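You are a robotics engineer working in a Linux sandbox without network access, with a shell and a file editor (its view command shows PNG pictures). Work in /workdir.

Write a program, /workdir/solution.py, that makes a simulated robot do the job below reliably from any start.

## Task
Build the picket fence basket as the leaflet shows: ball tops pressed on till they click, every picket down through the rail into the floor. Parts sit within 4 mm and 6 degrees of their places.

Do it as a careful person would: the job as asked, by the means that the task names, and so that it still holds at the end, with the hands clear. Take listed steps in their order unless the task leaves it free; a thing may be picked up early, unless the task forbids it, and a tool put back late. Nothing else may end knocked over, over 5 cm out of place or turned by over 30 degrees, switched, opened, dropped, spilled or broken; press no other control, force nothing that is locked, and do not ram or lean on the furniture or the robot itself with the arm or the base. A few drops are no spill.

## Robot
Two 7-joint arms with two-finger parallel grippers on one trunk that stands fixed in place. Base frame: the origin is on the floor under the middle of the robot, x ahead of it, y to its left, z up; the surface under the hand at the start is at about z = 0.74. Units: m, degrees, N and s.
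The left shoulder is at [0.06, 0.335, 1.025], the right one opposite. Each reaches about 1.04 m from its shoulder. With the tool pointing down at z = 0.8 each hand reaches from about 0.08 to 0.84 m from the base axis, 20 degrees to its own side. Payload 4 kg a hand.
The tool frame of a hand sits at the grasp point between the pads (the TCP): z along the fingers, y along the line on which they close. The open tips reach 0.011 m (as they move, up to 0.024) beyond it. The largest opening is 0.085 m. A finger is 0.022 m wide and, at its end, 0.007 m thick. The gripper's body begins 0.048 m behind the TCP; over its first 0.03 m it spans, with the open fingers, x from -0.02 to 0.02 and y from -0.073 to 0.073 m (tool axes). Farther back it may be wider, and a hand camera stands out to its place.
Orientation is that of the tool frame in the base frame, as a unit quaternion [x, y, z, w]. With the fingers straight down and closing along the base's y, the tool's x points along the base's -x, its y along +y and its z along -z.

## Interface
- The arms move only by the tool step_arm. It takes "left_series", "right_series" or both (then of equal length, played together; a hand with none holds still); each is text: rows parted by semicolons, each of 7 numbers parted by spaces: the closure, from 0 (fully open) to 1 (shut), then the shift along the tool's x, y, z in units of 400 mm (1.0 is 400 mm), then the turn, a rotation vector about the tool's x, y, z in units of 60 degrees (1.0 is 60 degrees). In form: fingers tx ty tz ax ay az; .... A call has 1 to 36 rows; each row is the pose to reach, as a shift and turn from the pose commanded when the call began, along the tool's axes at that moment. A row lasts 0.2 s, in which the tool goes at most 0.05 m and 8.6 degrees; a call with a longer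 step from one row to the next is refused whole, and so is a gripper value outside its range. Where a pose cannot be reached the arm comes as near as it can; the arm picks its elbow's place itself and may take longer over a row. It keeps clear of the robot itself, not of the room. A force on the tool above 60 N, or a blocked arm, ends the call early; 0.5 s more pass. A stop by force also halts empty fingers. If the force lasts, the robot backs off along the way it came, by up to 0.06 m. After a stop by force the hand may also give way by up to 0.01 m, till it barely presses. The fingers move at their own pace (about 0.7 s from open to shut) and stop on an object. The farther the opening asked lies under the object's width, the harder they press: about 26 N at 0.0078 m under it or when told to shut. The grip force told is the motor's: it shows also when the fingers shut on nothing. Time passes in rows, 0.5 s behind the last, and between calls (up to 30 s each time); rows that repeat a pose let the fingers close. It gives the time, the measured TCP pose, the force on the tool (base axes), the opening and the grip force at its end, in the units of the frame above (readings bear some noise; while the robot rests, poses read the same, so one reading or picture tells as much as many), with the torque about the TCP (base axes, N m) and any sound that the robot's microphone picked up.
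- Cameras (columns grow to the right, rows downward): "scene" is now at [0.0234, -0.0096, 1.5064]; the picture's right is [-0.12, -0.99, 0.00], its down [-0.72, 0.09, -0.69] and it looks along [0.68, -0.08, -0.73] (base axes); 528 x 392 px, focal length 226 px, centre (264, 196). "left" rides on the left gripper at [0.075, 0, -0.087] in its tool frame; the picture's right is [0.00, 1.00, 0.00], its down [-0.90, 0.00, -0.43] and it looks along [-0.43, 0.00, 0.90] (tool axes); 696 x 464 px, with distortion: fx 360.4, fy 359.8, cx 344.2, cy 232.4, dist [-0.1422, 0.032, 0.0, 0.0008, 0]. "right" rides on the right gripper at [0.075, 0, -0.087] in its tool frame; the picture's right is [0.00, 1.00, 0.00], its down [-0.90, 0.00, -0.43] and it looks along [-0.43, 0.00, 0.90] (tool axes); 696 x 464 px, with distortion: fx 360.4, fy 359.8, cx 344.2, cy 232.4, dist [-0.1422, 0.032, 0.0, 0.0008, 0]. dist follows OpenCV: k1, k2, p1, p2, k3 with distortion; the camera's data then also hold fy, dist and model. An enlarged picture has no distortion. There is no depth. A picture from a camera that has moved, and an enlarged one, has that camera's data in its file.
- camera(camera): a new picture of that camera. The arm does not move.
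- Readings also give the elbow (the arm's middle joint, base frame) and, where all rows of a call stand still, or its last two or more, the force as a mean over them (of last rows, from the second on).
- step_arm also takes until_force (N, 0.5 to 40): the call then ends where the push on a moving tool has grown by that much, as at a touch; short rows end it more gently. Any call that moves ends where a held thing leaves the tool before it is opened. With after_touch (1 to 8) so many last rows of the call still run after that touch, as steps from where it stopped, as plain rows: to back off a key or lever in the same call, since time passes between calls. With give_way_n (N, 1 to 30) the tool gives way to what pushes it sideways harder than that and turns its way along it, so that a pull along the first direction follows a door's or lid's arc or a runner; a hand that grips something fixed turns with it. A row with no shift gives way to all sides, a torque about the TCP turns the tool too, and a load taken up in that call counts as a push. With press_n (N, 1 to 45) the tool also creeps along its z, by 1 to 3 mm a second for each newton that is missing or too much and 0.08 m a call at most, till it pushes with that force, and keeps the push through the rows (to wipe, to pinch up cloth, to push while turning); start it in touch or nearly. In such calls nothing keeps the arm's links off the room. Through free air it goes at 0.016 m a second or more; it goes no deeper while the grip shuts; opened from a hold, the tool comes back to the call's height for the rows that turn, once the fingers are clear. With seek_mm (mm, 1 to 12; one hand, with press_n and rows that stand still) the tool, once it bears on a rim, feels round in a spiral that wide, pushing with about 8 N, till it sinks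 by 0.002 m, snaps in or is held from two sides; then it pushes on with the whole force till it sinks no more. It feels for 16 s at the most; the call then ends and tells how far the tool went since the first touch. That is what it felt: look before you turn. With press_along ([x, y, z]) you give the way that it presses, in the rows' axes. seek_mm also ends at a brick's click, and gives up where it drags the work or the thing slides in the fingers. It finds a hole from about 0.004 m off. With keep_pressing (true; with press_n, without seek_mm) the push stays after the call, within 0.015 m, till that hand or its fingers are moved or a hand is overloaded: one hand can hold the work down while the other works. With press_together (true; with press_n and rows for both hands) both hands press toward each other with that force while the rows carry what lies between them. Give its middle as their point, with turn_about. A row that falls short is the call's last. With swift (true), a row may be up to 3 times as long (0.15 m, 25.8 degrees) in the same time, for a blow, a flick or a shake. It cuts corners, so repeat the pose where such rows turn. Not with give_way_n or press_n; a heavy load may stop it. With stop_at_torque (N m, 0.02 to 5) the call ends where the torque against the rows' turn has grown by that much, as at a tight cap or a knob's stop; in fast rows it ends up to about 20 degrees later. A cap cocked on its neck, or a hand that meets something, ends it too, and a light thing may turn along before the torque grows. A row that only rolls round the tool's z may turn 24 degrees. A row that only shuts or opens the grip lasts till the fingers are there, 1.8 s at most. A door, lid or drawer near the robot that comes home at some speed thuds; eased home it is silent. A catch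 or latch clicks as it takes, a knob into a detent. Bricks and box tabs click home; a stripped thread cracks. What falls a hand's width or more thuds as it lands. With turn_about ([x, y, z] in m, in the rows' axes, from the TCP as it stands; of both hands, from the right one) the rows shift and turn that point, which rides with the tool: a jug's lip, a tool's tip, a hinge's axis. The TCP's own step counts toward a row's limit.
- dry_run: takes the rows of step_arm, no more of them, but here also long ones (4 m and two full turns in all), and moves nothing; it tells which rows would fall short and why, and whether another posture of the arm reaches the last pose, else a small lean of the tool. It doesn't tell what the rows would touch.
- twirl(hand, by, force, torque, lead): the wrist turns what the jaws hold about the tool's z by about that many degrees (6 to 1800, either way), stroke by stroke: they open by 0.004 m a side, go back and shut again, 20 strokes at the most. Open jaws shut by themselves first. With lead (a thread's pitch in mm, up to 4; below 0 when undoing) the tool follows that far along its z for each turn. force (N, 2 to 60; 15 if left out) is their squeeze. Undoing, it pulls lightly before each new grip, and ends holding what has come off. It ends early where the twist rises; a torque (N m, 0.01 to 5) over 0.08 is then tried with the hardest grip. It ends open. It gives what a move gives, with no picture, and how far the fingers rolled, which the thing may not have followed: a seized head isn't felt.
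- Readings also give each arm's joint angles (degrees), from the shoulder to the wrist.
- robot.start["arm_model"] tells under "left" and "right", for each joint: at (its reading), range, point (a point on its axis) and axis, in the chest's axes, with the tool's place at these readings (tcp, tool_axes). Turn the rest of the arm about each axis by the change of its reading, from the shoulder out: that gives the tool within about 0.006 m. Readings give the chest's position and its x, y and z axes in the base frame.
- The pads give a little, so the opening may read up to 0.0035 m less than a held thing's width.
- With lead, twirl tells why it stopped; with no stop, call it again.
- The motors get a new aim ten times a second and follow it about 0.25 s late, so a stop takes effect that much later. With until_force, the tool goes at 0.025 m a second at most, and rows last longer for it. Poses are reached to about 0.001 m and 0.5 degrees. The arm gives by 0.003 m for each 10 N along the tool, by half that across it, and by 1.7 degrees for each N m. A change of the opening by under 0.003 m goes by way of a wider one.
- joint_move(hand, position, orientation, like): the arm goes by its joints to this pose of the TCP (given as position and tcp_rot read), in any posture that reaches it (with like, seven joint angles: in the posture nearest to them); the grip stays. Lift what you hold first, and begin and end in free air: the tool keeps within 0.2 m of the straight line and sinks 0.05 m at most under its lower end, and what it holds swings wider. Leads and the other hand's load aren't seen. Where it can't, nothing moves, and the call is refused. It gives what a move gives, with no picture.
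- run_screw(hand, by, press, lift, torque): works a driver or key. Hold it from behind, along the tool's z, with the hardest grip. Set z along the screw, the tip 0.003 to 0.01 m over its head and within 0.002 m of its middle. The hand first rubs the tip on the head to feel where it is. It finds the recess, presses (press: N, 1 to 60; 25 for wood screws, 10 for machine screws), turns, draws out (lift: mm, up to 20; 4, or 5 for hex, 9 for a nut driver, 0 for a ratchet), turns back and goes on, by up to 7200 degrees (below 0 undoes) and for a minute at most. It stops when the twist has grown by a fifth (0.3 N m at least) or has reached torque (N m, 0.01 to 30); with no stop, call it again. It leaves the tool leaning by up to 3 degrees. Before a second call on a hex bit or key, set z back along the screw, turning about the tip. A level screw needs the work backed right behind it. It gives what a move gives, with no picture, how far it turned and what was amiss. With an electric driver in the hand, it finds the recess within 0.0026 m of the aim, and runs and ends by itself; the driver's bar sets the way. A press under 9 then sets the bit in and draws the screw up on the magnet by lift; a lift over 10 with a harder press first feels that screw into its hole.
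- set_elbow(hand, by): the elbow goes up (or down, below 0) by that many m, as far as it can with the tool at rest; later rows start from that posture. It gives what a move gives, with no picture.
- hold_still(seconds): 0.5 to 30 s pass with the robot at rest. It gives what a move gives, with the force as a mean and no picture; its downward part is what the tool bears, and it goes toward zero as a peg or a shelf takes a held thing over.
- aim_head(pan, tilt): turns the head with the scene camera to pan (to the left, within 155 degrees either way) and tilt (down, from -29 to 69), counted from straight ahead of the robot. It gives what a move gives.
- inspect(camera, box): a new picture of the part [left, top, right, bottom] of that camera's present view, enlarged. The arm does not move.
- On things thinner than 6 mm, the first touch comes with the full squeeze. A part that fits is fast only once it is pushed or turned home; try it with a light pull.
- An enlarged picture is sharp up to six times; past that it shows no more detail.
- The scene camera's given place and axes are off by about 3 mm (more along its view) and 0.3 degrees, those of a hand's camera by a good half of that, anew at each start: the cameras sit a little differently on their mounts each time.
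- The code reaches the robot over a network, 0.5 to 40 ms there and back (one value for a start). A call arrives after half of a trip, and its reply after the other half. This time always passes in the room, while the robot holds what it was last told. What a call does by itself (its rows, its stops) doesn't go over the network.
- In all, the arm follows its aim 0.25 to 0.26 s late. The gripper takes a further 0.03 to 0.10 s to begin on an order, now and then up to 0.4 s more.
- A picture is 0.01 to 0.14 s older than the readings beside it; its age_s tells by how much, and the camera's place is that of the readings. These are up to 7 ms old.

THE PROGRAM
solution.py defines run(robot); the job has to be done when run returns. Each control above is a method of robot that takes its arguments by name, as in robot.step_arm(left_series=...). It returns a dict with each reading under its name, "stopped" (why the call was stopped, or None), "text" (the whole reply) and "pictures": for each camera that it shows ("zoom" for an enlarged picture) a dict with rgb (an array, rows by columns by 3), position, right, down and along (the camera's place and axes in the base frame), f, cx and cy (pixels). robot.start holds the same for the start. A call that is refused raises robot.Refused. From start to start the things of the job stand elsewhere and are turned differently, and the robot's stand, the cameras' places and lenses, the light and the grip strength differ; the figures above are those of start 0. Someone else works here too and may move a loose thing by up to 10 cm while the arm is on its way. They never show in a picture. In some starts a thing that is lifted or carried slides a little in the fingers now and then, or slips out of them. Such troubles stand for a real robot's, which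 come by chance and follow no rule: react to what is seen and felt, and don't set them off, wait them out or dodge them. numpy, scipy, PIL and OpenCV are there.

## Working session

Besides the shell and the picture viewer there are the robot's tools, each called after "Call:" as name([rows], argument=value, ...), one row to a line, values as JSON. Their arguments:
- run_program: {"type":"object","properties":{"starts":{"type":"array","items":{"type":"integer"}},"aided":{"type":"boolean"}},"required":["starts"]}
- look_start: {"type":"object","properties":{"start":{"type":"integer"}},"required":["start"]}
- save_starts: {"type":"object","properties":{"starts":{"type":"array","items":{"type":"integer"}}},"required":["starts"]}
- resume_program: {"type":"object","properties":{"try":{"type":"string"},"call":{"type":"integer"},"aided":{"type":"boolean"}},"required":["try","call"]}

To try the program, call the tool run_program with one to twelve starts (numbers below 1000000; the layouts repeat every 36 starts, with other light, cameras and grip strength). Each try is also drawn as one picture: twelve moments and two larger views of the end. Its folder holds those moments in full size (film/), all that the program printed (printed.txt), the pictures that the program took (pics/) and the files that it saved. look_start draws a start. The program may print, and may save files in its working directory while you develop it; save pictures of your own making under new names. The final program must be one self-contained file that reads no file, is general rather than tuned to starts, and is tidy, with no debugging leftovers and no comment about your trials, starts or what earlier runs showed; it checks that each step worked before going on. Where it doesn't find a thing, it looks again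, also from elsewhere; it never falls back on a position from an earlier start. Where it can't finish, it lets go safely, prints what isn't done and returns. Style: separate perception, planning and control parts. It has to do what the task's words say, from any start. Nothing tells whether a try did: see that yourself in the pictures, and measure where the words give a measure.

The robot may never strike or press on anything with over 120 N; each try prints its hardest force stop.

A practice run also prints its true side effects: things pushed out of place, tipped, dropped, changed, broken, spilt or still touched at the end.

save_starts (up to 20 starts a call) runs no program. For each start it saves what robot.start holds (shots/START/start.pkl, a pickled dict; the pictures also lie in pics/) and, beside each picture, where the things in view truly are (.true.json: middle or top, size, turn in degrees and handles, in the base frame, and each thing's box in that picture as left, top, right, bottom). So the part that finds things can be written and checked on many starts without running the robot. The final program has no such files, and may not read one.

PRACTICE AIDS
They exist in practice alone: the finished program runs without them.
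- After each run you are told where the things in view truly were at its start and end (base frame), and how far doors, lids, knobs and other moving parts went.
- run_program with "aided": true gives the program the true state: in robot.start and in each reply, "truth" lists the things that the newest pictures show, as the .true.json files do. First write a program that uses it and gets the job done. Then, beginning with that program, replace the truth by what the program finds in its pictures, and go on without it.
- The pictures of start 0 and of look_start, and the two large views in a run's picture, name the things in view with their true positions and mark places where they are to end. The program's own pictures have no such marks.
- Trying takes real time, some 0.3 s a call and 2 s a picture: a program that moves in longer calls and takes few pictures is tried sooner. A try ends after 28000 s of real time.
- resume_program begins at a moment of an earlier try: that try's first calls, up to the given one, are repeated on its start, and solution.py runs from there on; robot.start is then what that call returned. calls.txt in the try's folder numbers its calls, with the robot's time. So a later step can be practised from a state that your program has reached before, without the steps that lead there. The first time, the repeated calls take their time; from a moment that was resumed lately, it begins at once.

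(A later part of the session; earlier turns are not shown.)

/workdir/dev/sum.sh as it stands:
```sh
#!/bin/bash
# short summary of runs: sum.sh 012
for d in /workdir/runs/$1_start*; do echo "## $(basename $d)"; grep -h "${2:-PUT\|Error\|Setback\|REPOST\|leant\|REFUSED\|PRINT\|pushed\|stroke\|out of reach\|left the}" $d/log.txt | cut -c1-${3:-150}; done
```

Call:
run_program(starts=[76,77,78,79,80,81,82,83,84,85,86,87], aided=true)

```text
start 76: the program ran to its end; ended at 817 s after 334 calls; force stops 0; side effects: none; picture: runs/026_start76/film.png
truly, at the start (base frame, m): fence rail middle [0.47, 0.23, 0.77], turned -90.0 degrees; fence post middle [0.31, 0.311, 0.813], turned -90.0 degrees; fence post middle [0.31, 0.257, 0.813], turned -90.0 degrees; fence post middle [0.31, 0.203, 0.813], turned -90.0 degrees; fence post middle [0.31, 0.149, 0.813], turned -90.0 degrees; fence picket middle [0.402, -0.245, 0.822], turned -90.0 degrees; heart picket middle [0.491, -0.245, 0.836], turned -90.0 degrees; fence picket middle [0.312, -0.19, 0.822], turned -90.0 degrees; fence picket middle [0.402, -0.19, 0.822], turned -90.0 degrees; fence picket middle [0.492, -0.19, 0.822], turned -90.0 degrees; fence picket middle [0.492, -0.355, 0.822], turned -90.0 degrees; fence picket middle [0.312, -0.3, 0.822], turned -90.0 degrees; fence picket middle [0.402, -0.3, 0.822], turned -90.0 degrees; fence picket middle [0.492, -0.3, 0.822], turned -90.0 degrees; fence picket middle [0.312, -0.245, 0.822], turned -90.0 degrees; ball top middle [0.317, 0.017, 0.767], turned 38.0 degrees
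truly, at the end (base frame, m): fence rail middle [0.45, -0.02, 0.858], turned -90.0 degrees; fence post middle [0.386, 0.068, 0.815], turned -120.0 degrees; fence post middle [0.386, -0.108, 0.815], turned -105.0 degrees; fence post middle [0.514, 0.068, 0.815], turned -75.0 degrees; fence post middle [0.514, -0.108, 0.815], turned -90.0 degrees; fence picket middle [0.386, 0.024, 0.826], turned -90.0 degrees; heart picket middle [0.386, -0.019, 0.84], turned -90.0 degrees; fence picket middle [0.515, 0.023, 0.826], turned -90.0 degrees; fence picket middle [0.514, -0.062, 0.826], turned -90.0 degrees; fence picket middle [0.43, -0.108, 0.826], turned -180.0 degrees; fence picket middle [0.386, -0.063, 0.826], turned -90.0 degrees; fence picket middle [0.43, 0.068, 0.826], turned 0.0 degrees; fence picket middle [0.472, 0.069, 0.826], turned 0.0 degrees; fence picket middle [0.472, -0.107, 0.826], turned 0.0 degrees; fence picket middle [0.515, -0.019, 0.826], turned -90.0 degrees; ball top middle [0.514, -0.108, 0.877], turned 59.0 degrees

start 77: the program ran to its end; ended at 784 s after 328 calls; force stops 0; side effects: none; picture: runs/026_start77/film.png
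truly, at the start (base frame, m): fence rail middle [0.62, 0.28, 0.77], turned -90.0 degrees; fence post middle [0.46, 0.361, 0.813], turned -90.0 degrees; fence post middle [0.46, 0.307, 0.813], turned -90.0 degrees; fence post middle [0.46, 0.253, 0.813], turned -90.0 degrees; fence post middle [0.46, 0.199, 0.813], turned -90.0 degrees; fence picket middle [0.552, -0.195, 0.822], turned -90.0 degrees; heart picket middle [0.641, -0.195, 0.836], turned -90.0 degrees; fence picket middle [0.462, -0.14, 0.822], turned -90.0 degrees; fence picket middle [0.552, -0.14, 0.822], turned -90.0 degrees; fence picket middle [0.642, -0.14, 0.822], turned -90.0 degrees; fence picket middle [0.642, -0.305, 0.822], turned -90.0 degrees; fence picket middle [0.462, -0.25, 0.822], turned -90.0 degrees; fence picket middle [0.552, -0.25, 0.822], turned -90.0 degrees; fence picket middle [0.642, -0.25, 0.822], turned -90.0 degrees; fence picket middle [0.462, -0.195, 0.822], turned -90.0 degrees; ball top middle [0.455, -0.085, 0.767], turned 157.0 degrees
truly, at the end (base frame, m): fence rail middle [0.6, 0.03, 0.858], turned -90.0 degrees; fence post middle [0.536, -0.058, 0.815], turned -120.0 degrees; fence post middle [0.536, 0.118, 0.815], turned -105.0 degrees; fence post middle [0.664, 0.118, 0.815], turned -90.0 degrees; fence post middle [0.664, -0.058, 0.815], turned -60.0 degrees; fence picket middle [0.536, -0.012, 0.826], turned -90.0 degrees; heart picket middle [0.536, 0.03, 0.84], turned -90.0 degrees; fence picket middle [0.664, -0.012, 0.826], turned -90.0 degrees; fence picket middle [0.664, 0.073, 0.826], turned -90.0 degrees; fence picket middle [0.579, -0.057, 0.826], turned -180.0 degrees; fence picket middle [0.536, 0.074, 0.826], turned -90.0 degrees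; fence picket middle [0.664, 0.03, 0.826], turned -90.0 degrees; fence picket middle [0.579, 0.118, 0.826], turned -180.0 degrees; fence picket middle [0.621, -0.058, 0.826], turned 180.0 degrees; fence picket middle [0.621, 0.118, 0.826], turned 180.0 degrees; ball top middle [0.536, 0.118, 0.877], turned 173.0 degrees

start 78: the program ran to its end; ended at 825 s after 353 calls; force stops 0; side effects: none; picture: runs/026_start78/film.png
truly, at the start (base frame, m): fence rail middle [0.57, 0.23, 0.77], turned -90.0 degrees; fence post middle [0.41, 0.311, 0.813], turned -90.0 degrees; fence post middle [0.41, 0.257, 0.813], turned -90.0 degrees; fence post middle [0.41, 0.203, 0.813], turned -90.0 degrees; fence post middle [0.41, 0.149, 0.813], turned -90.0 degrees; fence picket middle [0.502, -0.245, 0.822], turned -90.0 degrees; heart picket middle [0.591, -0.245, 0.836], turned -90.0 degrees; fence picket middle [0.412, -0.19, 0.822], turned -90.0 degrees; fence picket middle [0.502, -0.19, 0.822], turned -90.0 degrees; fence picket middle [0.592, -0.19, 0.822], turned -90.0 degrees; fence picket middle [0.592, -0.355, 0.822], turned -90.0 degrees; fence picket middle [0.412, -0.3, 0.822], turned -90.0 degrees; fence picket middle [0.502, -0.3, 0.822], turned -90.0 degrees; fence picket middle [0.592, -0.3, 0.822], turned -90.0 degrees; fence picket middle [0.412, -0.245, 0.822], turned -90.0 degrees; ball top middle [0.391, -0.085, 0.767], turned 166.0 degrees
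truly, at the end (base frame, m): fence rail middle [0.55, -0.02, 0.858], turned -90.0 degrees; fence post middle [0.486, -0.107, 0.815], turned -120.0 degrees; fence post middle [0.614, 0.069, 0.815], turned -90.0 degrees; fence post middle [0.486, 0.069, 0.815], turned -89.0 degrees; fence post middle [0.614, -0.107, 0.815], turned -90.0 degrees; fence picket middle [0.486, 0.024, 0.826], turned -90.0 degrees; heart picket middle [0.486, -0.02, 0.84], turned -90.0 degrees; fence picket middle [0.615, 0.024, 0.826], turned -90.0 degrees; fence picket middle [0.614, -0.062, 0.826], turned -90.0 degrees; fence picket middle [0.529, -0.107, 0.826], turned -180.0 degrees; fence picket middle [0.486, -0.062, 0.826], turned -90.0 degrees; fence picket middle [0.53, 0.069, 0.826], turned 0.0 degrees; fence picket middle [0.571, 0.069, 0.826], turned 0.0 degrees; fence picket middle [0.572, -0.107, 0.826], turned 0.0 degrees; fence picket middle [0.615, -0.019, 0.826], turned -90.0 degrees; ball top middle [0.486, 0.069, 0.877], turned -179.0 degrees

start 79: the program ran to its end; ended at 831 s after 341 calls; force stops 0; side effects: none; picture: runs/026_start79/film.png
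truly, at the start (base frame, m): fence rail middle [0.52, 0.28, 0.77], turned -90.0 degrees; fence post middle [0.36, 0.361, 0.813], turned -90.0 degrees; fence post middle [0.36, 0.307, 0.813], turned -90.0 degrees; fence post middle [0.36, 0.253, 0.813], turned -90.0 degrees; fence post middle [0.36, 0.199, 0.813], turned -90.0 degrees; fence picket middle [0.452, -0.195, 0.822], turned -90.0 degrees; heart picket middle [0.541, -0.195, 0.836], turned -90.0 degrees; fence picket middle [0.362, -0.14, 0.822], turned -90.0 degrees; fence picket middle [0.452, -0.14, 0.822], turned -90.0 degrees; fence picket middle [0.542, -0.14, 0.822], turned -90.0 degrees; fence picket middle [0.542, -0.305, 0.822], turned -90.0 degrees; fence picket middle [0.362, -0.25, 0.822], turned -90.0 degrees; fence picket middle [0.452, -0.25, 0.822], turned -90.0 degrees; fence picket middle [0.542, -0.25, 0.822], turned -90.0 degrees; fence picket middle [0.362, -0.195, 0.822], turned -90.0 degrees; ball top middle [0.378, 0.474, 0.751], turned -75.0 degrees
truly, at the end (base frame, m): fence rail middle [0.5, 0.029, 0.858], turned -90.0 degrees; fence post middle [0.564, 0.118, 0.815], turned -105.0 degrees; fence post middle [0.436, -0.058, 0.815], turned -120.0 degrees; fence post middle [0.436, 0.118, 0.815], turned -104.0 degrees; fence post middle [0.564, -0.058, 0.815], turned -90.0 degrees; fence picket middle [0.436, 0.073, 0.826], turned -90.0 degrees; heart picket middle [0.436, 0.03, 0.84], turned -90.0 degrees; fence picket middle [0.565, 0.073, 0.826], turned -90.0 degrees; fence picket middle [0.564, -0.013, 0.826], turned -90.0 degrees; fence picket middle [0.48, -0.058, 0.826], turned -180.0 degrees; fence picket middle [0.436, -0.013, 0.826], turned -90.0 degrees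; fence picket middle [0.565, 0.03, 0.826], turned -90.0 degrees; fence picket middle [0.48, 0.118, 0.826], turned 0.0 degrees; fence picket middle [0.522, -0.059, 0.826], turned 0.0 degrees; fence picket middle [0.522, 0.118, 0.826], turned -180.0 degrees; ball top middle [0.565, 0.118, 0.877], turned -105.0 degrees

start 80: the program ran to its end; ended at 679 s after 291 calls; force stops 0; side effects: none; picture: runs/026_start80/film.png
truly, at the start (base frame, m): fence rail middle [0.47, 0.28, 0.77], turned -90.0 degrees; fence post middle [0.31, 0.361, 0.813], turned -90.0 degrees; fence post middle [0.31, 0.307, 0.813], turned -90.0 degrees; fence post middle [0.31, 0.253, 0.813], turned -90.0 degrees; fence post middle [0.31, 0.199, 0.813], turned -90.0 degrees; fence picket middle [0.402, -0.195, 0.822], turned -90.0 degrees; heart picket middle [0.491, -0.195, 0.836], turned -90.0 degrees; fence picket middle [0.312, -0.14, 0.822], turned -90.0 degrees; fence picket middle [0.402, -0.14, 0.822], turned -90.0 degrees; fence picket middle [0.492, -0.14, 0.822], turned -90.0 degrees; fence picket middle [0.492, -0.305, 0.822], turned -90.0 degrees; fence picket middle [0.312, -0.25, 0.822], turned -90.0 degrees; fence picket middle [0.402, -0.25, 0.822], turned -90.0 degrees; fence picket middle [0.492, -0.25, 0.822], turned -90.0 degrees; fence picket middle [0.312, -0.195, 0.822], turned -90.0 degrees; ball top middle [0.236, -0.221, 0.755], turned 137.0 degrees
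truly, at the end (base frame, m): fence rail middle [0.449, 0.03, 0.858], turned -90.0 degrees; fence post middle [0.385, 0.118, 0.815], turned -120.0 degrees; fence post middle [0.386, -0.058, 0.815], turned -120.0 degrees; fence post middle [0.513, 0.118, 0.815], turned -75.0 degrees; fence post middle [0.514, -0.058, 0.815], turned -90.0 degrees; fence picket middle [0.513, -0.012, 0.826], turned -90.0 degrees; heart picket middle [0.385, 0.03, 0.84], turned -90.0 degrees; fence picket middle [0.385, 0.073, 0.826], turned -90.0 degrees; fence picket middle [0.513, 0.074, 0.826], turned -90.0 degrees; fence picket middle [0.428, -0.058, 0.826], turned -180.0 degrees; fence picket middle [0.385, -0.013, 0.826], turned -90.0 degrees; fence picket middle [0.428, 0.118, 0.826], turned -180.0 degrees; fence picket middle [0.513, 0.03, 0.826], turned -90.0 degrees; fence picket middle [0.47, -0.058, 0.826], turned 0.0 degrees; fence picket middle [0.47, 0.118, 0.826], turned -180.0 degrees; ball top middle [0.514, -0.058, 0.877], turned -179.0 degrees

start 81: the program ran to its end; ended at 669 s after 288 calls; force stops 0; side effects: none; picture: runs/026_start81/film.png
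truly, at the start (base frame, m): fence rail middle [0.62, 0.33, 0.77], turned -90.0 degrees; fence post middle [0.46, 0.411, 0.813], turned -90.0 degrees; fence post middle [0.46, 0.357, 0.813], turned -90.0 degrees; fence post middle [0.46, 0.303, 0.813], turned -90.0 degrees; fence post middle [0.46, 0.249, 0.813], turned -90.0 degrees; fence picket middle [0.552, -0.145, 0.822], turned -90.0 degrees; heart picket middle [0.641, -0.145, 0.836], turned -90.0 degrees; fence picket middle [0.462, -0.09, 0.822], turned -90.0 degrees; fence picket middle [0.552, -0.09, 0.822], turned -90.0 degrees; fence picket middle [0.642, -0.09, 0.822], turned -90.0 degrees; fence picket middle [0.642, -0.255, 0.822], turned -90.0 degrees; fence picket middle [0.462, -0.2, 0.822], turned -90.0 degrees; fence picket middle [0.552, -0.2, 0.822], turned -90.0 degrees; fence picket middle [0.642, -0.2, 0.822], turned -90.0 degrees; fence picket middle [0.462, -0.145, 0.822], turned -90.0 degrees; ball top middle [0.424, 0.481, 0.755], turned -96.0 degrees
truly, at the end (base frame, m): fence rail middle [0.599, 0.08, 0.858], turned -90.0 degrees; fence post middle [0.536, 0.168, 0.815], turned -120.0 degrees; fence post middle [0.536, -0.008, 0.815], turned -120.0 degrees; fence post middle [0.664, 0.168, 0.815], turned -90.0 degrees; fence post middle [0.664, -0.008, 0.815], turned -105.0 degrees; fence picket middle [0.664, 0.123, 0.826], turned -90.0 degrees; heart picket middle [0.535, 0.08, 0.84], turned -90.0 degrees; fence picket middle [0.536, 0.123, 0.826], turned -90.0 degrees; fence picket middle [0.664, 0.037, 0.826], turned -90.0 degrees; fence picket middle [0.579, -0.008, 0.826], turned -180.0 degrees; fence picket middle [0.536, 0.037, 0.826], turned -90.0 degrees; fence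 picket middle [0.664, 0.081, 0.826], turned -90.0 degrees; fence picket middle [0.621, 0.168, 0.826], turned 0.0 degrees; fence picket middle [0.621, -0.008, 0.826], turned -180.0 degrees; fence picket middle [0.579, 0.168, 0.826], turned -180.0 degrees; ball top middle [0.536, -0.008, 0.877], turned -142.0 degrees

start 82: the program ran to its end; ended at 646 s after 288 calls; force stops 0; side effects: none; picture: runs/026_start82/film.png
truly, at the start (base frame, m): fence rail middle [0.57, 0.33, 0.77], turned -90.0 degrees; fence post middle [0.41, 0.411, 0.813], turned -90.0 degrees; fence post middle [0.41, 0.357, 0.813], turned -90.0 degrees; fence post middle [0.41, 0.303, 0.813], turned -90.0 degrees; fence post middle [0.41, 0.249, 0.813], turned -90.0 degrees; fence picket middle [0.502, -0.145, 0.822], turned -90.0 degrees; heart picket middle [0.591, -0.145, 0.836], turned -90.0 degrees; fence picket middle [0.412, -0.09, 0.822], turned -90.0 degrees; fence picket middle [0.502, -0.09, 0.822], turned -90.0 degrees; fence picket middle [0.592, -0.09, 0.822], turned -90.0 degrees; fence picket middle [0.592, -0.255, 0.822], turned -90.0 degrees; fence picket middle [0.412, -0.2, 0.822], turned -90.0 degrees; fence picket middle [0.502, -0.2, 0.822], turned -90.0 degrees; fence picket middle [0.592, -0.2, 0.822], turned -90.0 degrees; fence picket middle [0.412, -0.145, 0.822], turned -90.0 degrees; ball top middle [0.33, 0.081, 0.755], turned 148.0 degrees
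truly, at the end (base frame, m): fence rail middle [0.55, 0.08, 0.858], turned -90.0 degrees; fence post middle [0.615, -0.008, 0.815], turned -120.0 degrees; fence post middle [0.486, 0.168, 0.815], turned -105.0 degrees; fence post middle [0.614, 0.168, 0.815], turned -90.0 degrees; fence post middle [0.487, -0.008, 0.815], turned -105.0 degrees; fence picket middle [0.486, 0.123, 0.826], turned -90.0 degrees; heart picket middle [0.486, 0.08, 0.84], turned -90.0 degrees; fence picket middle [0.615, 0.037, 0.826], turned -90.0 degrees; fence picket middle [0.615, 0.123, 0.826], turned -90.0 degrees; fence picket middle [0.572, -0.007, 0.826], turned -180.0 degrees; fence picket middle [0.487, 0.037, 0.826], turned -90.0 degrees; fence picket middle [0.615, 0.081, 0.826], turned -90.0 degrees; fence picket middle [0.53, 0.168, 0.826], turned 0.0 degrees; fence picket middle [0.53, -0.008, 0.826], turned 0.0 degrees; fence picket middle [0.572, 0.168, 0.826], turned -180.0 degrees; ball top middle [0.614, 0.168, 0.877], turned -167.0 degrees

start 83: the program ran to its end; ended at 782 s after 324 calls; force stops 0; side effects: none; picture: runs/026_start83/film.png
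truly, at the start (base frame, m): fence rail middle [0.52, 0.23, 0.77], turned -90.0 degrees; fence post middle [0.36, 0.311, 0.813], turned -90.0 degrees; fence post middle [0.36, 0.257, 0.813], turned -90.0 degrees; fence post middle [0.36, 0.203, 0.813], turned -90.0 degrees; fence post middle [0.36, 0.149, 0.813], turned -90.0 degrees; fence picket middle [0.452, -0.245, 0.822], turned -90.0 degrees; heart picket middle [0.541, -0.245, 0.836], turned -90.0 degrees; fence picket middle [0.362, -0.19, 0.822], turned -90.0 degrees; fence picket middle [0.452, -0.19, 0.822], turned -90.0 degrees; fence picket middle [0.542, -0.19, 0.822], turned -90.0 degrees; fence picket middle [0.542, -0.355, 0.822], turned -90.0 degrees; fence picket middle [0.362, -0.3, 0.822], turned -90.0 degrees; fence picket middle [0.452, -0.3, 0.822], turned -90.0 degrees; fence picket middle [0.542, -0.3, 0.822], turned -90.0 degrees; fence picket middle [0.362, -0.245, 0.822], turned -90.0 degrees; ball top middle [0.582, -0.181, 0.767], turned 101.0 degrees
truly, at the end (base frame, m): fence rail middle [0.5, -0.02, 0.858], turned -90.0 degrees; fence post middle [0.436, -0.107, 0.815], turned -120.0 degrees; fence post middle [0.565, 0.069, 0.815], turned -90.0 degrees; fence post middle [0.564, -0.107, 0.815], turned -90.0 degrees; fence post middle [0.437, 0.069, 0.815], turned -90.0 degrees; fence picket middle [0.437, 0.023, 0.826], turned -90.0 degrees; heart picket middle [0.436, -0.019, 0.84], turned -90.0 degrees; fence picket middle [0.565, 0.023, 0.826], turned -90.0 degrees; fence picket middle [0.565, -0.063, 0.826], turned -90.0 degrees; fence picket middle [0.479, -0.107, 0.826], turned -180.0 degrees; fence picket middle [0.437, -0.063, 0.826], turned -90.0 degrees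; fence picket middle [0.48, 0.069, 0.826], turned 0.0 degrees; fence picket middle [0.522, 0.068, 0.826], turned 0.0 degrees; fence picket middle [0.522, -0.108, 0.826], turned 0.0 degrees; fence picket middle [0.565, -0.02, 0.826], turned -90.0 degrees; ball top middle [0.436, -0.107, 0.877], turned 115.0 degrees

start 84: the program ran to its end; ended at 860 s after 368 calls; force stops 0; side effects: none; picture: runs/026_start84/film.png
truly, at the start (base frame, m): fence rail middle [0.57, 0.33, 0.77], turned -90.0 degrees; fence post middle [0.41, 0.411, 0.813], turned -90.0 degrees; fence post middle [0.41, 0.357, 0.813], turned -90.0 degrees; fence post middle [0.41, 0.303, 0.813], turned -90.0 degrees; fence post middle [0.41, 0.249, 0.813], turned -90.0 degrees; fence picket middle [0.502, -0.145, 0.822], turned -90.0 degrees; heart picket middle [0.591, -0.145, 0.836], turned -90.0 degrees; fence picket middle [0.412, -0.09, 0.822], turned -90.0 degrees; fence picket middle [0.502, -0.09, 0.822], turned -90.0 degrees; fence picket middle [0.592, -0.09, 0.822], turned -90.0 degrees; fence picket middle [0.592, -0.255, 0.822], turned -90.0 degrees; fence picket middle [0.412, -0.2, 0.822], turned -90.0 degrees; fence picket middle [0.502, -0.2, 0.822], turned -90.0 degrees; fence picket middle [0.592, -0.2, 0.822], turned -90.0 degrees; fence picket middle [0.412, -0.145, 0.822], turned -90.0 degrees; ball top middle [0.356, 0.243, 0.767], turned 122.0 degrees
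truly, at the end (base frame, m): fence rail middle [0.55, 0.08, 0.858], turned -90.0 degrees; fence post middle [0.614, -0.008, 0.815], turned -120.0 degrees; fence post middle [0.486, 0.168, 0.815], turned -105.0 degrees; fence post middle [0.614, 0.168, 0.815], turned -90.0 degrees; fence post middle [0.486, -0.008, 0.815], turned -105.0 degrees; fence picket middle [0.486, 0.124, 0.826], turned -90.0 degrees; heart picket middle [0.486, 0.08, 0.84], turned -90.0 degrees; fence picket middle [0.614, 0.123, 0.826], turned -90.0 degrees; fence picket middle [0.614, 0.037, 0.826], turned -90.0 degrees; fence picket middle [0.571, -0.008, 0.826], turned -180.0 degrees; fence picket middle [0.486, 0.037, 0.826], turned -90.0 degrees; fence picket middle [0.529, 0.169, 0.826], turned -180.0 degrees; fence picket middle [0.614, 0.08, 0.826], turned -90.0 degrees; fence picket middle [0.53, -0.007, 0.826], turned 0.0 degrees; fence picket middle [0.571, 0.169, 0.826], turned -180.0 degrees; ball top middle [0.614, -0.008, 0.877], turned 138.0 degrees

start 85: the program ran to its end; ended at 646 s after 275 calls; force stops 0; side effects: none; picture: runs/026_start85/film.png
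truly, at the start (base frame, m): fence rail middle [0.52, 0.28, 0.77], turned -90.0 degrees; fence post middle [0.36, 0.361, 0.813], turned -90.0 degrees; fence post middle [0.36, 0.307, 0.813], turned -90.0 degrees; fence post middle [0.36, 0.253, 0.813], turned -90.0 degrees; fence post middle [0.36, 0.199, 0.813], turned -90.0 degrees; fence picket middle [0.452, -0.195, 0.822], turned -90.0 degrees; heart picket middle [0.541, -0.195, 0.836], turned -90.0 degrees; fence picket middle [0.362, -0.14, 0.822], turned -90.0 degrees; fence picket middle [0.452, -0.14, 0.822], turned -90.0 degrees; fence picket middle [0.542, -0.14, 0.822], turned -90.0 degrees; fence picket middle [0.542, -0.305, 0.822], turned -90.0 degrees; fence picket middle [0.362, -0.25, 0.822], turned -90.0 degrees; fence picket middle [0.452, -0.25, 0.822], turned -90.0 degrees; fence picket middle [0.542, -0.25, 0.822], turned -90.0 degrees; fence picket middle [0.362, -0.195, 0.822], turned -90.0 degrees; ball top middle [0.394, 0.039, 0.767], turned 174.0 degrees
truly, at the end (base frame, m): fence rail middle [0.501, 0.03, 0.858], turned -90.0 degrees; fence post middle [0.564, 0.118, 0.815], turned -104.0 degrees; fence post middle [0.436, -0.058, 0.815], turned -120.0 degrees; fence post middle [0.436, 0.118, 0.815], turned -105.0 degrees; fence post middle [0.564, -0.058, 0.815], turned -90.0 degrees; fence picket middle [0.436, 0.073, 0.826], turned -90.0 degrees; heart picket middle [0.436, 0.03, 0.84], turned -90.0 degrees; fence picket middle [0.564, 0.073, 0.826], turned -90.0 degrees; fence picket middle [0.565, -0.013, 0.826], turned -90.0 degrees; fence picket middle [0.479, -0.058, 0.826], turned -180.0 degrees; fence picket middle [0.436, -0.013, 0.826], turned -90.0 degrees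; fence picket middle [0.565, 0.03, 0.826], turned -90.0 degrees; fence picket middle [0.48, 0.118, 0.826], turned 0.0 degrees; fence picket middle [0.522, -0.058, 0.826], turned 0.0 degrees; fence picket middle [0.521, 0.118, 0.826], turned -180.0 degrees; ball top middle [0.564, -0.058, 0.877], turned -158.0 degrees

start 86: the program ran to its end; ended at 695 s after 296 calls; force stops 0; side effects: none; picture: runs/026_start86/film.png
truly, at the start (base frame, m): fence rail middle [0.52, 0.23, 0.77], turned -90.0 degrees; fence post middle [0.36, 0.311, 0.813], turned -90.0 degrees; fence post middle [0.36, 0.257, 0.813], turned -90.0 degrees; fence post middle [0.36, 0.203, 0.813], turned -90.0 degrees; fence post middle [0.36, 0.149, 0.813], turned -90.0 degrees; fence picket middle [0.452, -0.245, 0.822], turned -90.0 degrees; heart picket middle [0.541, -0.245, 0.836], turned -90.0 degrees; fence picket middle [0.362, -0.19, 0.822], turned -90.0 degrees; fence picket middle [0.452, -0.19, 0.822], turned -90.0 degrees; fence picket middle [0.542, -0.19, 0.822], turned -90.0 degrees; fence picket middle [0.542, -0.355, 0.822], turned -90.0 degrees; fence picket middle [0.362, -0.3, 0.822], turned -90.0 degrees; fence picket middle [0.452, -0.3, 0.822], turned -90.0 degrees; fence picket middle [0.542, -0.3, 0.822], turned -90.0 degrees; fence picket middle [0.362, -0.245, 0.822], turned -90.0 degrees; ball top middle [0.275, 0.358, 0.755], turned 8.0 degrees
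truly, at the end (base frame, m): fence rail middle [0.5, -0.02, 0.858], turned -90.0 degrees; fence post middle [0.436, -0.107, 0.815], turned -120.0 degrees; fence post middle [0.564, 0.068, 0.815], turned -90.0 degrees; fence post middle [0.564, -0.108, 0.815], turned -90.0 degrees; fence post middle [0.436, 0.068, 0.815], turned -90.0 degrees; fence picket middle [0.436, 0.024, 0.826], turned -90.0 degrees; heart picket middle [0.435, -0.02, 0.84], turned -90.0 degrees; fence picket middle [0.564, 0.024, 0.826], turned -90.0 degrees; fence picket middle [0.564, -0.063, 0.826], turned -90.0 degrees; fence picket middle [0.479, -0.107, 0.826], turned 180.0 degrees; fence picket middle [0.436, -0.063, 0.826], turned -90.0 degrees; fence picket middle [0.479, 0.069, 0.826], turned 0.0 degrees; fence picket middle [0.521, 0.069, 0.826], turned 0.0 degrees; fence picket middle [0.521, -0.107, 0.826], turned 0.0 degrees; fence picket middle [0.564, -0.019, 0.826], turned -90.0 degrees; ball top middle [0.436, -0.107, 0.877], turned -6.0 degrees

start 87: the program ran to its end; ended at 867 s after 356 calls; force stops 0; side effects: none; picture: runs/026_start87/film.png
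truly, at the start (base frame, m): fence rail middle [0.52, 0.18, 0.77], turned -90.0 degrees; fence post middle [0.36, 0.261, 0.813], turned -90.0 degrees; fence post middle [0.36, 0.207, 0.813], turned -90.0 degrees; fence post middle [0.36, 0.153, 0.813], turned -90.0 degrees; fence post middle [0.36, 0.099, 0.813], turned -90.0 degrees; fence picket middle [0.452, -0.295, 0.822], turned -90.0 degrees; heart picket middle [0.541, -0.295, 0.836], turned -90.0 degrees; fence picket middle [0.362, -0.24, 0.822], turned -90.0 degrees; fence picket middle [0.452, -0.24, 0.822], turned -90.0 degrees; fence picket middle [0.542, -0.24, 0.822], turned -90.0 degrees; fence picket middle [0.542, -0.405, 0.822], turned -90.0 degrees; fence picket middle [0.362, -0.35, 0.822], turned -90.0 degrees; fence picket middle [0.452, -0.35, 0.822], turned -90.0 degrees; fence picket middle [0.542, -0.35, 0.822], turned -90.0 degrees; fence picket middle [0.362, -0.295, 0.822], turned -90.0 degrees; ball top middle [0.406, 0.131, 0.767], turned 121.0 degrees
truly, at the end (base frame, m): fence rail middle [0.5, -0.069, 0.858], turned -90.0 degrees; fence post middle [0.436, -0.158, 0.815], turned -120.0 degrees; fence post middle [0.564, 0.018, 0.815], turned -90.0 degrees; fence post middle [0.436, 0.018, 0.815], turned -90.0 degrees; fence post middle [0.564, -0.158, 0.815], turned -89.0 degrees; fence picket middle [0.436, -0.027, 0.826], turned -90.0 degrees; heart picket middle [0.437, -0.07, 0.84], turned -90.0 degrees; fence picket middle [0.564, -0.027, 0.826], turned -90.0 degrees; fence picket middle [0.564, -0.112, 0.826], turned -90.0 degrees; fence picket middle [0.479, -0.158, 0.826], turned 0.0 degrees; fence picket middle [0.436, -0.112, 0.826], turned -90.0 degrees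; fence picket middle [0.479, 0.018, 0.826], turned 0.0 degrees; fence picket middle [0.521, 0.018, 0.826], turned 0.0 degrees; fence picket middle [0.521, -0.158, 0.826], turned 0.0 degrees; fence picket middle [0.564, -0.07, 0.826], turned -90.0 degrees; ball top middle [0.564, 0.018, 0.877], turned 117.0 degrees
```

```bash
cd /workdir && dev/sum.sh 026 "PRINT\|Error\|REFUSED\|leant\|PUSH\|REVIEW\|PRESS" 110
```

```text
## 026_start76
PLAN ball top 25.8 PUSH right [ -24.6 -188.4    0. ] with pink picket lean 16 in [ 0.  0. -0.]
PRESS red heart picket -1.2
## 026_start77
PRINT Setback: the pink picket slipped out of the fingers.
## 026_start78
## 026_start79
## 026_start80
## 026_start81
## 026_start82
## 026_start83
PLAN ball top 25.3 PUSH right [  -0. -130.    0.] with pink picket lean 16 in [ 0.  0. -0.]
## 026_start84
PRINT Setback: the pink picket slipped out of the fingers.
PRESS pink picket -0.1
PRINT Setback: the pink picket slipped out of the fingers.
## 026_start85
## 026_start86
## 026_start87
PLAN ball top 24.4 PUSH right [  -0.4 -190.     0. ] with pink picket lean 16 in [ 0.  0. -0.]
PRINT Setback: the hand met something on its way.
PRINT Setback: the ball top is no longer where it was.
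```

View /workdir/runs/026_start84/film.png

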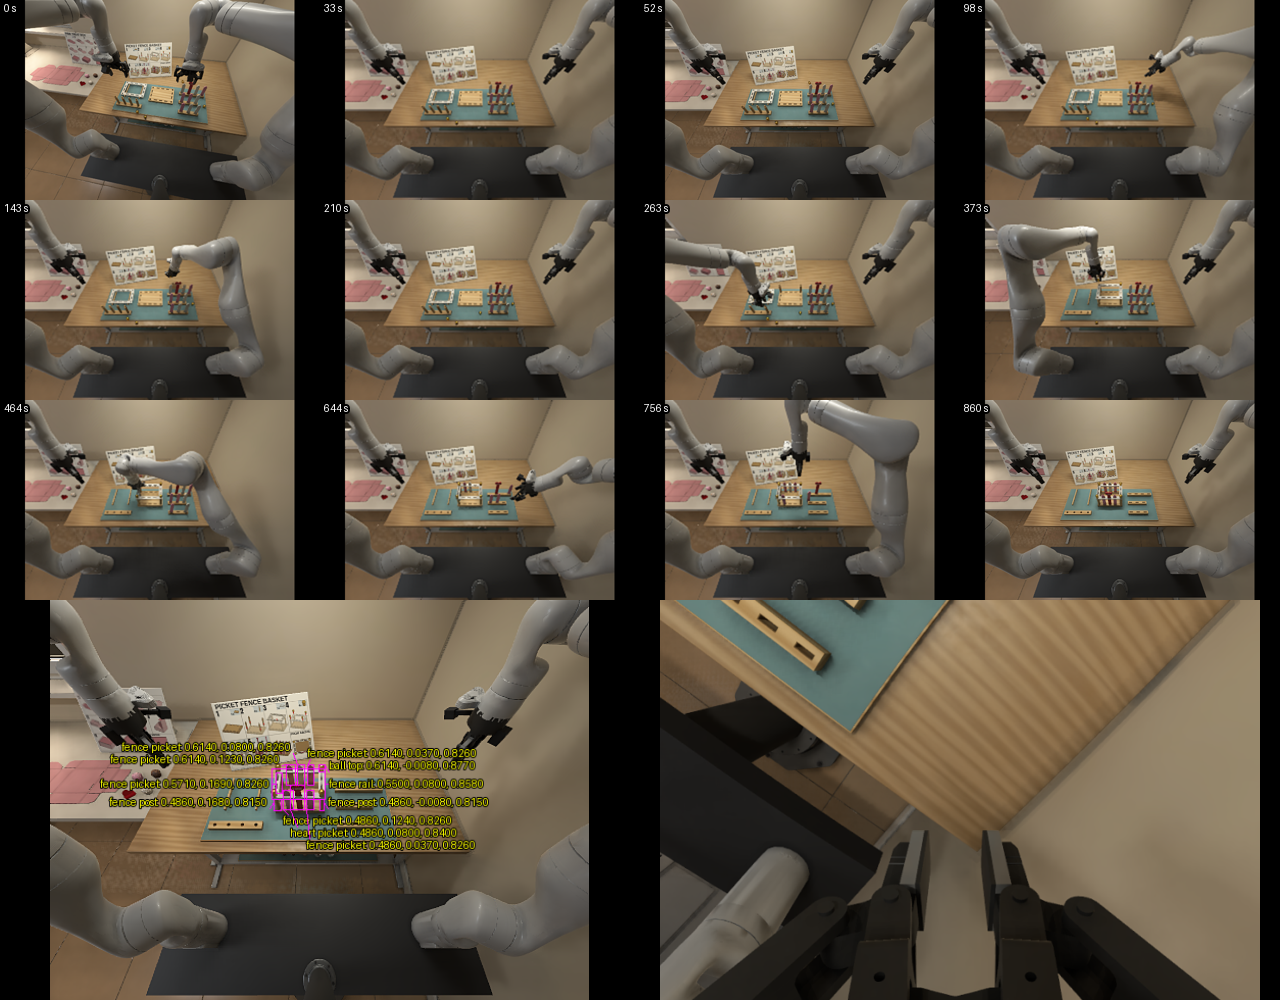

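```bash
cd /workdir && grep -n "met something" -B14 -A12 runs/026_start87/log.txt | cut -c1-230
```

```text
190-  #119 320s/558s l s6 [436.2  18.5 860.1] F [0.0, 0.0, -0.6] T [0.01, -0.01, 0.01] w18.1 q [  8  50 -57  92  45  64  59] {'until_force': 6} 
191-        TRUE fence post [0.8 0.5 0.7] base [-0.9 -0.3 -0.7] tilt 0 yaw -90.0 model 0.1 -45.2
192-  #120 323s/563s l s13 [436.4  19.2 840.8] F [0.4, 0.5, 0.0] T [-0.03, 0.0, -0.02] w18.1 q [  8  51 -56  93  47  62  58] {'until_force': 6} stopped in row 13 (left hand): TOUCH
193-        TRUE fence post [1.5 0.1 0.4] base [-1.2 -1.  -0.4] tilt 0 yaw -90.0 model 0.0 -45.2
194-PECK [0. 0. 0.] short 0.1
195-PUT post 2 0.1 0.1 0
196-  #121 324s/565s l s1 [436.3  19.2 840.8] F [0.7, -0.2, -0.2] T [-0.01, -0.03, 0.03] w34.7 q [  8  51 -56  93  47  62  58]  
197-  #122 325s/566s l s4 [436.8  20.7 881.2] F [0.8, 0.1, -0.5] T [0.04, 0.02, 0.03] w34.7 q [  7  48 -58  91  43  66  60]  
198-PLAN rail 0.1 left -> [0. 0.] step 3 tilt 0; 0.0+0.0 lean 0 0 g [-64.   0.  -7.] way 0
199-  #123 329s/569s l s14 [456.5 180.3 822.6] F [0.4, -0.9, -0.1] T [0.02, 0.02, 0.02] w39.8 q [ -9  42 -45 108  40  48  33]  
200-  #124 camera {'camera': 'left'}
201-rail share 0.8060836501901141
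202-again rail (array([-0.6, -0.5,  0. ]), np.float64(0.0))
203-  #125 331s/573s l s6 [456.8 180.4 801.1] F [-0.2, -0.6, 2.3] T [0.0, 0.04, 0.01] w39.8 q [ -8  44 -43 108  42  45  31] {'until_force': 5} stopped in row 6 (left hand): TOUCH
204:PRINT Setback: the hand met something on its way.
205-  #126 334s/576s l s10 [456.3 180.9 848.2] F [0.7, 0.2, 0.2] T [0.01, -0.01, -0.01] w39.8 q [-10  39 -47 106  37  51  35] {'until_force': 15} 
206-  #127 337s/578s l s13 [ 460.4  413.  1080.6] F [0.8, 0.6, -0.3] T [0.02, 0.02, -0.01] w39.8 q [-44  19 -44  83  13  84  39]  
207-  #128 inspect {'camera': 'scene', 'box': [239, 168, 327, 233]}
208-TRAY [-0.1 -0.   0. ] -0.04
209-  #129 inspect {'camera': 'scene', 'box': [166, 164, 254, 229]}
210-  #130 343s/584s l s18 [480.6 114.5 995.3] F [0.2, 0.7, 0.1] T [0.01, 0.02, 0.03] w85.1 q [  2  36 -56  84  40  82  58]  
211-  #131 inspect {'camera': 'left', 'box': [119, 16, 543, 298]}
212-  #132 348s/591s l s20 [598.9 180.3 995. ] F [1.1, 1.2, -0.6] T [0.01, -0.01, 0.01] w85.1 q [  4  50 -28  45  16 100 -24]  
213-  #133 inspect {'camera': 'left', 'box': [200, 76, 489, 269]}
214-  #134 353s/596s l s20 [480.4 248.8 995.9] F [0.3, 0.2, 0.3] T [0.0, -0.01, 0.0] w85.1 q [  -2   14   -7  101  -10   58 -120]  
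215-  #135 inspect {'camera': 'left', 'box': [146, 17, 567, 297]}
216-FELL rail [ 19.3 249.7  -2.3] 0 -90.0 [0.766, 0.774]
```

```bash
cd /workdir && cat src/70_job.py
```

```text
def pecks(reach):
    """Sideways offsets at which to try a hole, in rings up to this reach."""
    for ring, radius in enumerate(np.arange(0.001, reach + 1e-6, 0.001)):
        yield 0 * EZ
        count = 4 + 2 * ring
        yield from (radius * axis(turn(360 * (i // 2 / count + i % 2 / 2) * EZ), 0) for i in range(count))


class Fitter:
    """Takes parts up, feels them into their holes and sets them down."""

    def __init__(self, bench, mover, scout):
        self.bench, self.mover, self.scout = bench, mover, scout

    def pick(self, part, stance):
        hand, grasp = self.mover.hands[stance.side], stance.grasp
        hand.opening = grasp.opening
        self.mover.travel(hand, raised(shift(stance.way_in) @ stance.tool, 0.04))
        try:
            tool = shift(self.scout.confirm(hand, part) / 2) @ stance.tool
            self.reach(hand, tool, shift(stance.way_in) @ tool)
            hand.set_opening(0)
            if not grasp.has_caught(hand.width):
                hand.set_opening(grasp.opening)
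                raise Setback(f"the fingers missed the {part}")
        except Setback:
            part.failed_grasps += (grasp,)
            part.doubt()
            raise
        hand.part, hand.grasp, hand.hold = part, grasp, inverse(grasp.tool)
        hand.hold[[0, 2], 3] += origin(inverse(hand.pose) @ tool)[[0, 2]]
        for other in self.bench.strays_over(part, part.pose):
            other.doubt()
        if stance.way_out.any():
            hand.door = shift(stance.way_out) @ tool
            hand.rise(0.002)
            hand.withdraw()
        hand.rise(0.03)
        if part.place and hand.holds_stick and part.shape is not POST:
            self.check_lift(hand, stance.pose, part.place)
        return hand

    def check_lift(self, hand, pose, place):
        """Puts a picket back into the slot that it was just lifted from if it has slid in the fingers."""
        part = hand.part
        slide = slide_in_fingers(hand.camera.picture(), part.shape, hand.pose @ hand.hold)
        log("LIFT", part, mm(slide))
        if slide > SLIDE_ALLOWANCE:
            self.lower(hand, pose, place.mouths)
            self.release(hand, pose, "known" if part.attempts < 2 else "unsure", place)
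            raise Setback(f"the {part} slid in the fingers")

    def reach(self, hand, tool, door):
        """Feels down to the door and from there on to the tool pose."""
        clear = hand.feel(raised(door, 0.012), 0.005)
        if clear and gap(door, tool)[0] > 0.001:
            clear, hand.door = hand.feel(door, 0.003), door
        for _ in range(2):
            if clear and gap(hand.pose, tool)[0] > 0.0015:
                clear = hand.feel(tool, 0.003)
        if gap(hand.pose, tool)[0] > 0.003:
            for other in self.bench.strays_near(carry(hand.pose, hand.body), 0.015):
                other.doubt()
            raise Setback("the hand met something on its way")

    def hand_over(self, giver, transfer):
        """Passes the held part to the other hand, and gives that hand."""
        taker, grasp = self.mover.hands[transfer.put.side], transfer.put.grasp
        self.mover.travel(giver, transfer.offer)
        pose = giver.pose @ giver.hold @ transfer.spin
        door = pose @ shift(0, 0, 0.08) @ grasp.tool
        taker.opening = grasp.opening
        self.mover.travel(taker, shift(0.08 * taker.arm.sign * EY) @ door, alone=False)
        taker.go(door, 0.02)
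        taker.door = door
        taker.feel(pose @ grasp.tool, 0.005, 4)
        taker.set_opening(0)
        log("HANDOVER", mm(origin(inverse(pose @ grasp.tool) @ taker.pose)), taker.width)
        if not grasp.has_caught(taker.width) or gap(taker.pose, pose @ grasp.tool)[0] > 0.01:
            taker.set_opening(grasp.opening)
            raise Setback(f"the other hand missed the {giver.part}")
        taker.part, taker.grasp, taker.hold, taker.door = giver.part, grasp, inverse(grasp.tool), None
        taker.hold[[0, 2], 3] += origin(inverse(taker.pose) @ pose @ grasp.tool)[[0, 2]]
        giver.part, giver.door = None, giver.aim @ shift(0, 0, -0.05)
        giver.set_opening(giver.grasp.width + 0.016)
        return taker

    def height_over(self, hand, pose):
        return origin(hand.pose @ hand.hold)[2] - origin(pose)[2]

    def insert(self, hand, pose, mouths):
        """Lowers the held part through its holes to this pose. Gives how far short of it the hand stopped."""
        self.mover.travel(hand, raised(pose, mouths[0] + 0.03) @ inverse(hand.hold))
        for reach in (0.001, 0.002):
            if reach > 0.001:
                self.gauge(hand, raised(pose, mouths[0]))
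            for offset in pecks(reach):
                short = self.lower(hand, pose @ shift(offset), mouths)
                log("PECK", mm(offset), "short", mm(short))
                if short < mouths[-1] - 0.0055:
                    return short
                self.bench.shaken |= offset.any()
                hand.rise(0.005)
        raise Setback(f"the {hand.part} doesn't go in")

    def lower(self, hand, pose, mouths):
        height = origin(hand.aim @ hand.hold)[2] - origin(pose)[2]
        stops = [(mouth + above, step) for mouth in mouths for above, step in ((0.004, 0.005), (-0.007, 0.002))]
        stops[-1] = (-0.006, 0.002)
        for level, step in [(height, 0.004)] * bool(gap(hand.aim @ hand.hold, raised(pose, height))[0] > 0.0005) + [
                stop for stop in stops if stop[0] < height - 0.002]:
            if not hand.feel(raised(pose, level) @ inverse(hand.hold), step, 6) and level < height:
                break
        return self.height_over(hand, pose)

    def gauge(self, hand, entry):
        """Touches the rim beside a hole with the held part, to learn how far it has slid in the fingers."""
        beside = entry @ shift(0.007, 0, 0)
        for pose in (raised(entry, 0.04), raised(beside, 0.04)):
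            hand.go(pose @ inverse(hand.hold), 0.012)
        if not hand.feel(raised(beside, -0.008) @ inverse(hand.hold), 0.002, 3):
            log("GAUGE", mm(self.height_over(hand, beside)))
            hand.note_slide(self.height_over(hand, beside))
        hand.rise(0.008)

    def set_down(self, hand, pose):
        tool = pose @ inverse(hand.hold)
        self.mover.travel(hand, raised(tool, 0.03))
        if hand.feel(raised(tool, 0.012), 0.004, 4):
            hand.feel(raised(tool, -0.010), 0.002, 4)

    def release(self, hand, pose, state, place=None):
        if origin(hand.pose)[2] - origin(hand.aim)[2] > 0.001:
            hand.rise(origin(hand.pose)[2] - origin(hand.aim)[2])
        part, hand.part = hand.part, None
        part.put(pose, state, place)
        hand.set_opening(hand.grasp.opening)
        hand.rise(0.04)

    def let_go(self, hand):
        """Lowers the held part as it hangs, where it came from, till it touches something, and leaves it there."""
        self.mover.travel(hand, shift((hand.part.middle - origin(hand.aim)) * (1, 1, 0)) @ hand.aim)
        hand.feel(raised(hand.aim, TABLE_HEIGHT - origin(hand.aim)[2]), 0.004, 3)
        self.release(hand, hand.pose @ hand.hold, "lost")

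    def press(self, hand, part, force):
        """Presses a part home with the shut fingertips. Gives how far its top then stands too high."""
        top = carry(part.pose, part.shape.top * EZ)
        tool = pressing_pose(hand.arm, self.bench.relief(part), hand.aim, top)
        if tool is None:
            raise Setback(f"no fingertip reaches the top of the {part}")
        self.mover.travel(hand, raised(tool, 0.03))
        hand.set_opening(0)
        hand.feel(raised(tool, 0.004), 0.003, force)
        hand.feel(raised(tool, -0.014), 0.002, force)
        proud = origin(hand.pose)[2] - origin(tool)[2]
        log("PRESS", part, mm(proud))
        hand.rise(0.02)
        return proud

    def put(self, hand, pose, place):
        """Takes the held part to a place and makes sure that it sits there."""
        part, snaps = hand.part, hand.snaps
        if not place.mouths:
            self.set_down(hand, pose)
            steady = part.shape is BALL and tilt_of(pose) < 5 and tilt_of(part.pose) < 5
            part.detours += tilt_of(pose) > 5
            return self.release(hand, pose, "known" if steady else "unsure")
        short = self.insert(hand, pose, place.mouths)
        if part.shape is BALL and hand.snaps == snaps:
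            hand.feel(raised(hand.aim, -0.012), 0.002, 16)
        log("PUT", part, place.step, mm(short), mm(self.height_over(hand, pose)), hand.snaps - snaps)
        self.release(hand, pose, "known", place)
        if part.shape is RAIL:
            self.scout.check_rail(hand, part)
        elif hand.snaps == snaps if part.shape is BALL else short > 0.003:
            part.doubt()
            if abs(self.press(hand, part, 30 if part.shape is BALL else 6)) > 0.003:
                raise Setback(f"the {part} is not home")
            part.put(pose, place=place)

    def push(self, hand, part, stroke):
        """Feels for the ground behind a part, pushes it along and backs out the same way."""
        door, ground = shift(stroke.way_in) @ stroke.start, raised(stroke.start, -PUSHING_HEIGHT)
        self.mover.travel(hand, raised(door, 0.03))
        self.bench.shaken = True
        for other in self.bench.strays_near(swept(part.points, stroke.push), 0.008):
            other.doubt()
        way = [(raised(door, 0.024), 0.005)] + [(door, 0.003), (stroke.start, 0.003)] * bool(stroke.way_in.any())
        touched = not all(hand.feel(pose, step, 3) for pose, step in way + [(raised(ground, -0.005), 0.002)])
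        early = origin(hand.pose)[2] - origin(ground)[2] if touched else 0
        log("pusher early", mm(early), touched)
        hand.door = raised(door, max(early - stroke.way_in[2], 0))
        if early < 0.024:
            hand.rise(max(origin(stroke.start)[2] + early - origin(hand.aim)[2], 0))
            start = hand.aim
            hand.feel(shift(stroke.push) @ raised(stroke.start, early), 0.005, 3)
            part.put(shift((origin(hand.aim) - origin(stroke.start)) * (1, 1, 0)) @ part.pose, "unsure")
            hand.feel(start, 0.005)

    def carry_out(self, plan):
        plan.part.attempts += 1
        log("PLAN", describe(plan))
        if plan.transfer:
            hand = self.pick(plan.part, plan.transfer.pick)
            if plan.transfer.offer is not None:
                hand = self.hand_over(hand, plan.transfer)
            self.put(hand, plan.transfer.put.pose, plan.place)
        elif plan.picket:
            hand = self.pick(plan.picket, plan.pick)
            self.push(hand, plan.part, plan.stroke)
            self.put(hand, plan.pick.pose, plan.picket.place)
        else:
            hand = self.mover.hands[plan.stroke.side]
            hand.opening = 0
            self.push(hand, plan.part, plan.stroke)


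class Job:
    """Works through the leaflet. After each setback it looks again and carries on from what it sees."""

    MOST_ATTEMPTS, MOST_SETBACKS = 12, 20

    def __init__(self, robot):
        self.bench = Bench()
        self.mover = Mover(robot, self.bench)
        self.scout = Scout(robot, self.bench, self.mover)
        self.fitter = Fitter(self.bench, self.mover, self.scout)
        self.planner = Planner(self.bench, self.mover.arms, self.mover.side_costs)

    def put_aside(self, hand, places):
        """Puts what a hand holds at the first of these places that it can get to."""
        bench, part = self.bench, hand.part
        for place in bench.free(places, part):
            puts = stances([hand.arm], bench.relief(part), part.shape, bench.pose_of(place), grasps=[hand.grasp])
            if puts:
                roll = hand.arm.joints(hand.aim)[6]
                put = min(puts[hand.side, hand.grasp], key=lambda put: put.cost + abs(put.roll - roll) / 120)
                return self.fitter.put(hand, put.pose, place)

    def recover(self):
        """Gets the hands clear and empty after a setback."""
        for hand in self.mover.working[-1:]:
            with suppress(Setback):
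                hand.withdraw()
                lift = self.bench.relief(hand.part).lift(hand.aim, hand.body)
                hand.feel(raised(hand.aim, np.clip(lift + 0.03, 0.03, 0.18)), 0.005, 15)
        for hand in self.mover.hands.values():
            for places_for in (holders, beds, open_spots):
                with suppress(Setback):
                    if hand.part:
                        self.scout.check_tray()
                        if hand.holds_stick and places_for is not beds:
                            self.scout.check_hold(hand)
                        self.put_aside(hand, places_for(hand.part.shape))
            with suppress(Setback):
                if hand.part:
                    self.fitter.let_go(hand)
        self.bench.shaken = True

    def places_for(self, part, step):
        return [place for place in self.bench.open_places()
                if (place.step, place.shape, place.colour) == (step, part.shape, part.colour)
                and not self.bench.strays_over(part, self.bench.pose_of(place))]

    def plans(self):
        """What could be done next, in the order of preference. Nothing goes on before posts and rail stand."""
        bench, planner = self.bench, self.planner
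        steps = sorted({place.step for place in bench.open_places()})
        parts = [part for part in bench.standing() if not part.fitted and part.attempts < self.MOST_ATTEMPTS]
        for part in sorted(parts, key=lambda part: part.shape is BALL):
            if not (part.place or part.vetted):
                if part.shape is not BALL or (steps[0] < 4 and planner.is_awkward(part)):
                    yield planner.retrieve(part, self.places_for(part, steps[0]))
                part.vetted = True
        for step in steps[:1] if steps and steps[0] < 4 else steps:
            due, hard = {part: self.places_for(part, step) for part in parts}, []
            for place in bench.open_places():
                hard.append(cheapest(planner.fit(part, place) for part in parts if place in due[part]))
                if hard[-1].cost < planner.EASY:
                    yield hard[-1]
            yield cheapest(hard + [planner.retrieve(part, due[part]) for part in parts if due[part] and not part.place])

    def advance(self):
        """Does the one thing that is due next. Tells whether there was any that could be done."""
        self.scout.refresh()
        plan = next((plan for plan in self.plans() if np.isfinite(plan.cost)), None)
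        if plan:
            self.fitter.carry_out(plan)
        return plan is not None

    def work(self):
        """Goes on as long as something can be done, then looks the basket over."""
        for _ in range(self.MOST_SETBACKS):
            try:
                while self.advance():
                    pass
                return self.scout.review()
            except Setback as setback:
                print(f"Setback: {setback}.")
                self.recover()

    def build(self):
        for _ in range(2):
            if self.bench.open_places():
                for part in self.bench.parts:
                    part.state = "lost" if part.state == "missing" else part.state
                self.work()
        with suppress(Setback):
            self.mover.park()
        for place in self.bench.open_places():
            print(f"Not done: the {place}.")


def run(robot):
    Job(robot).build()
```

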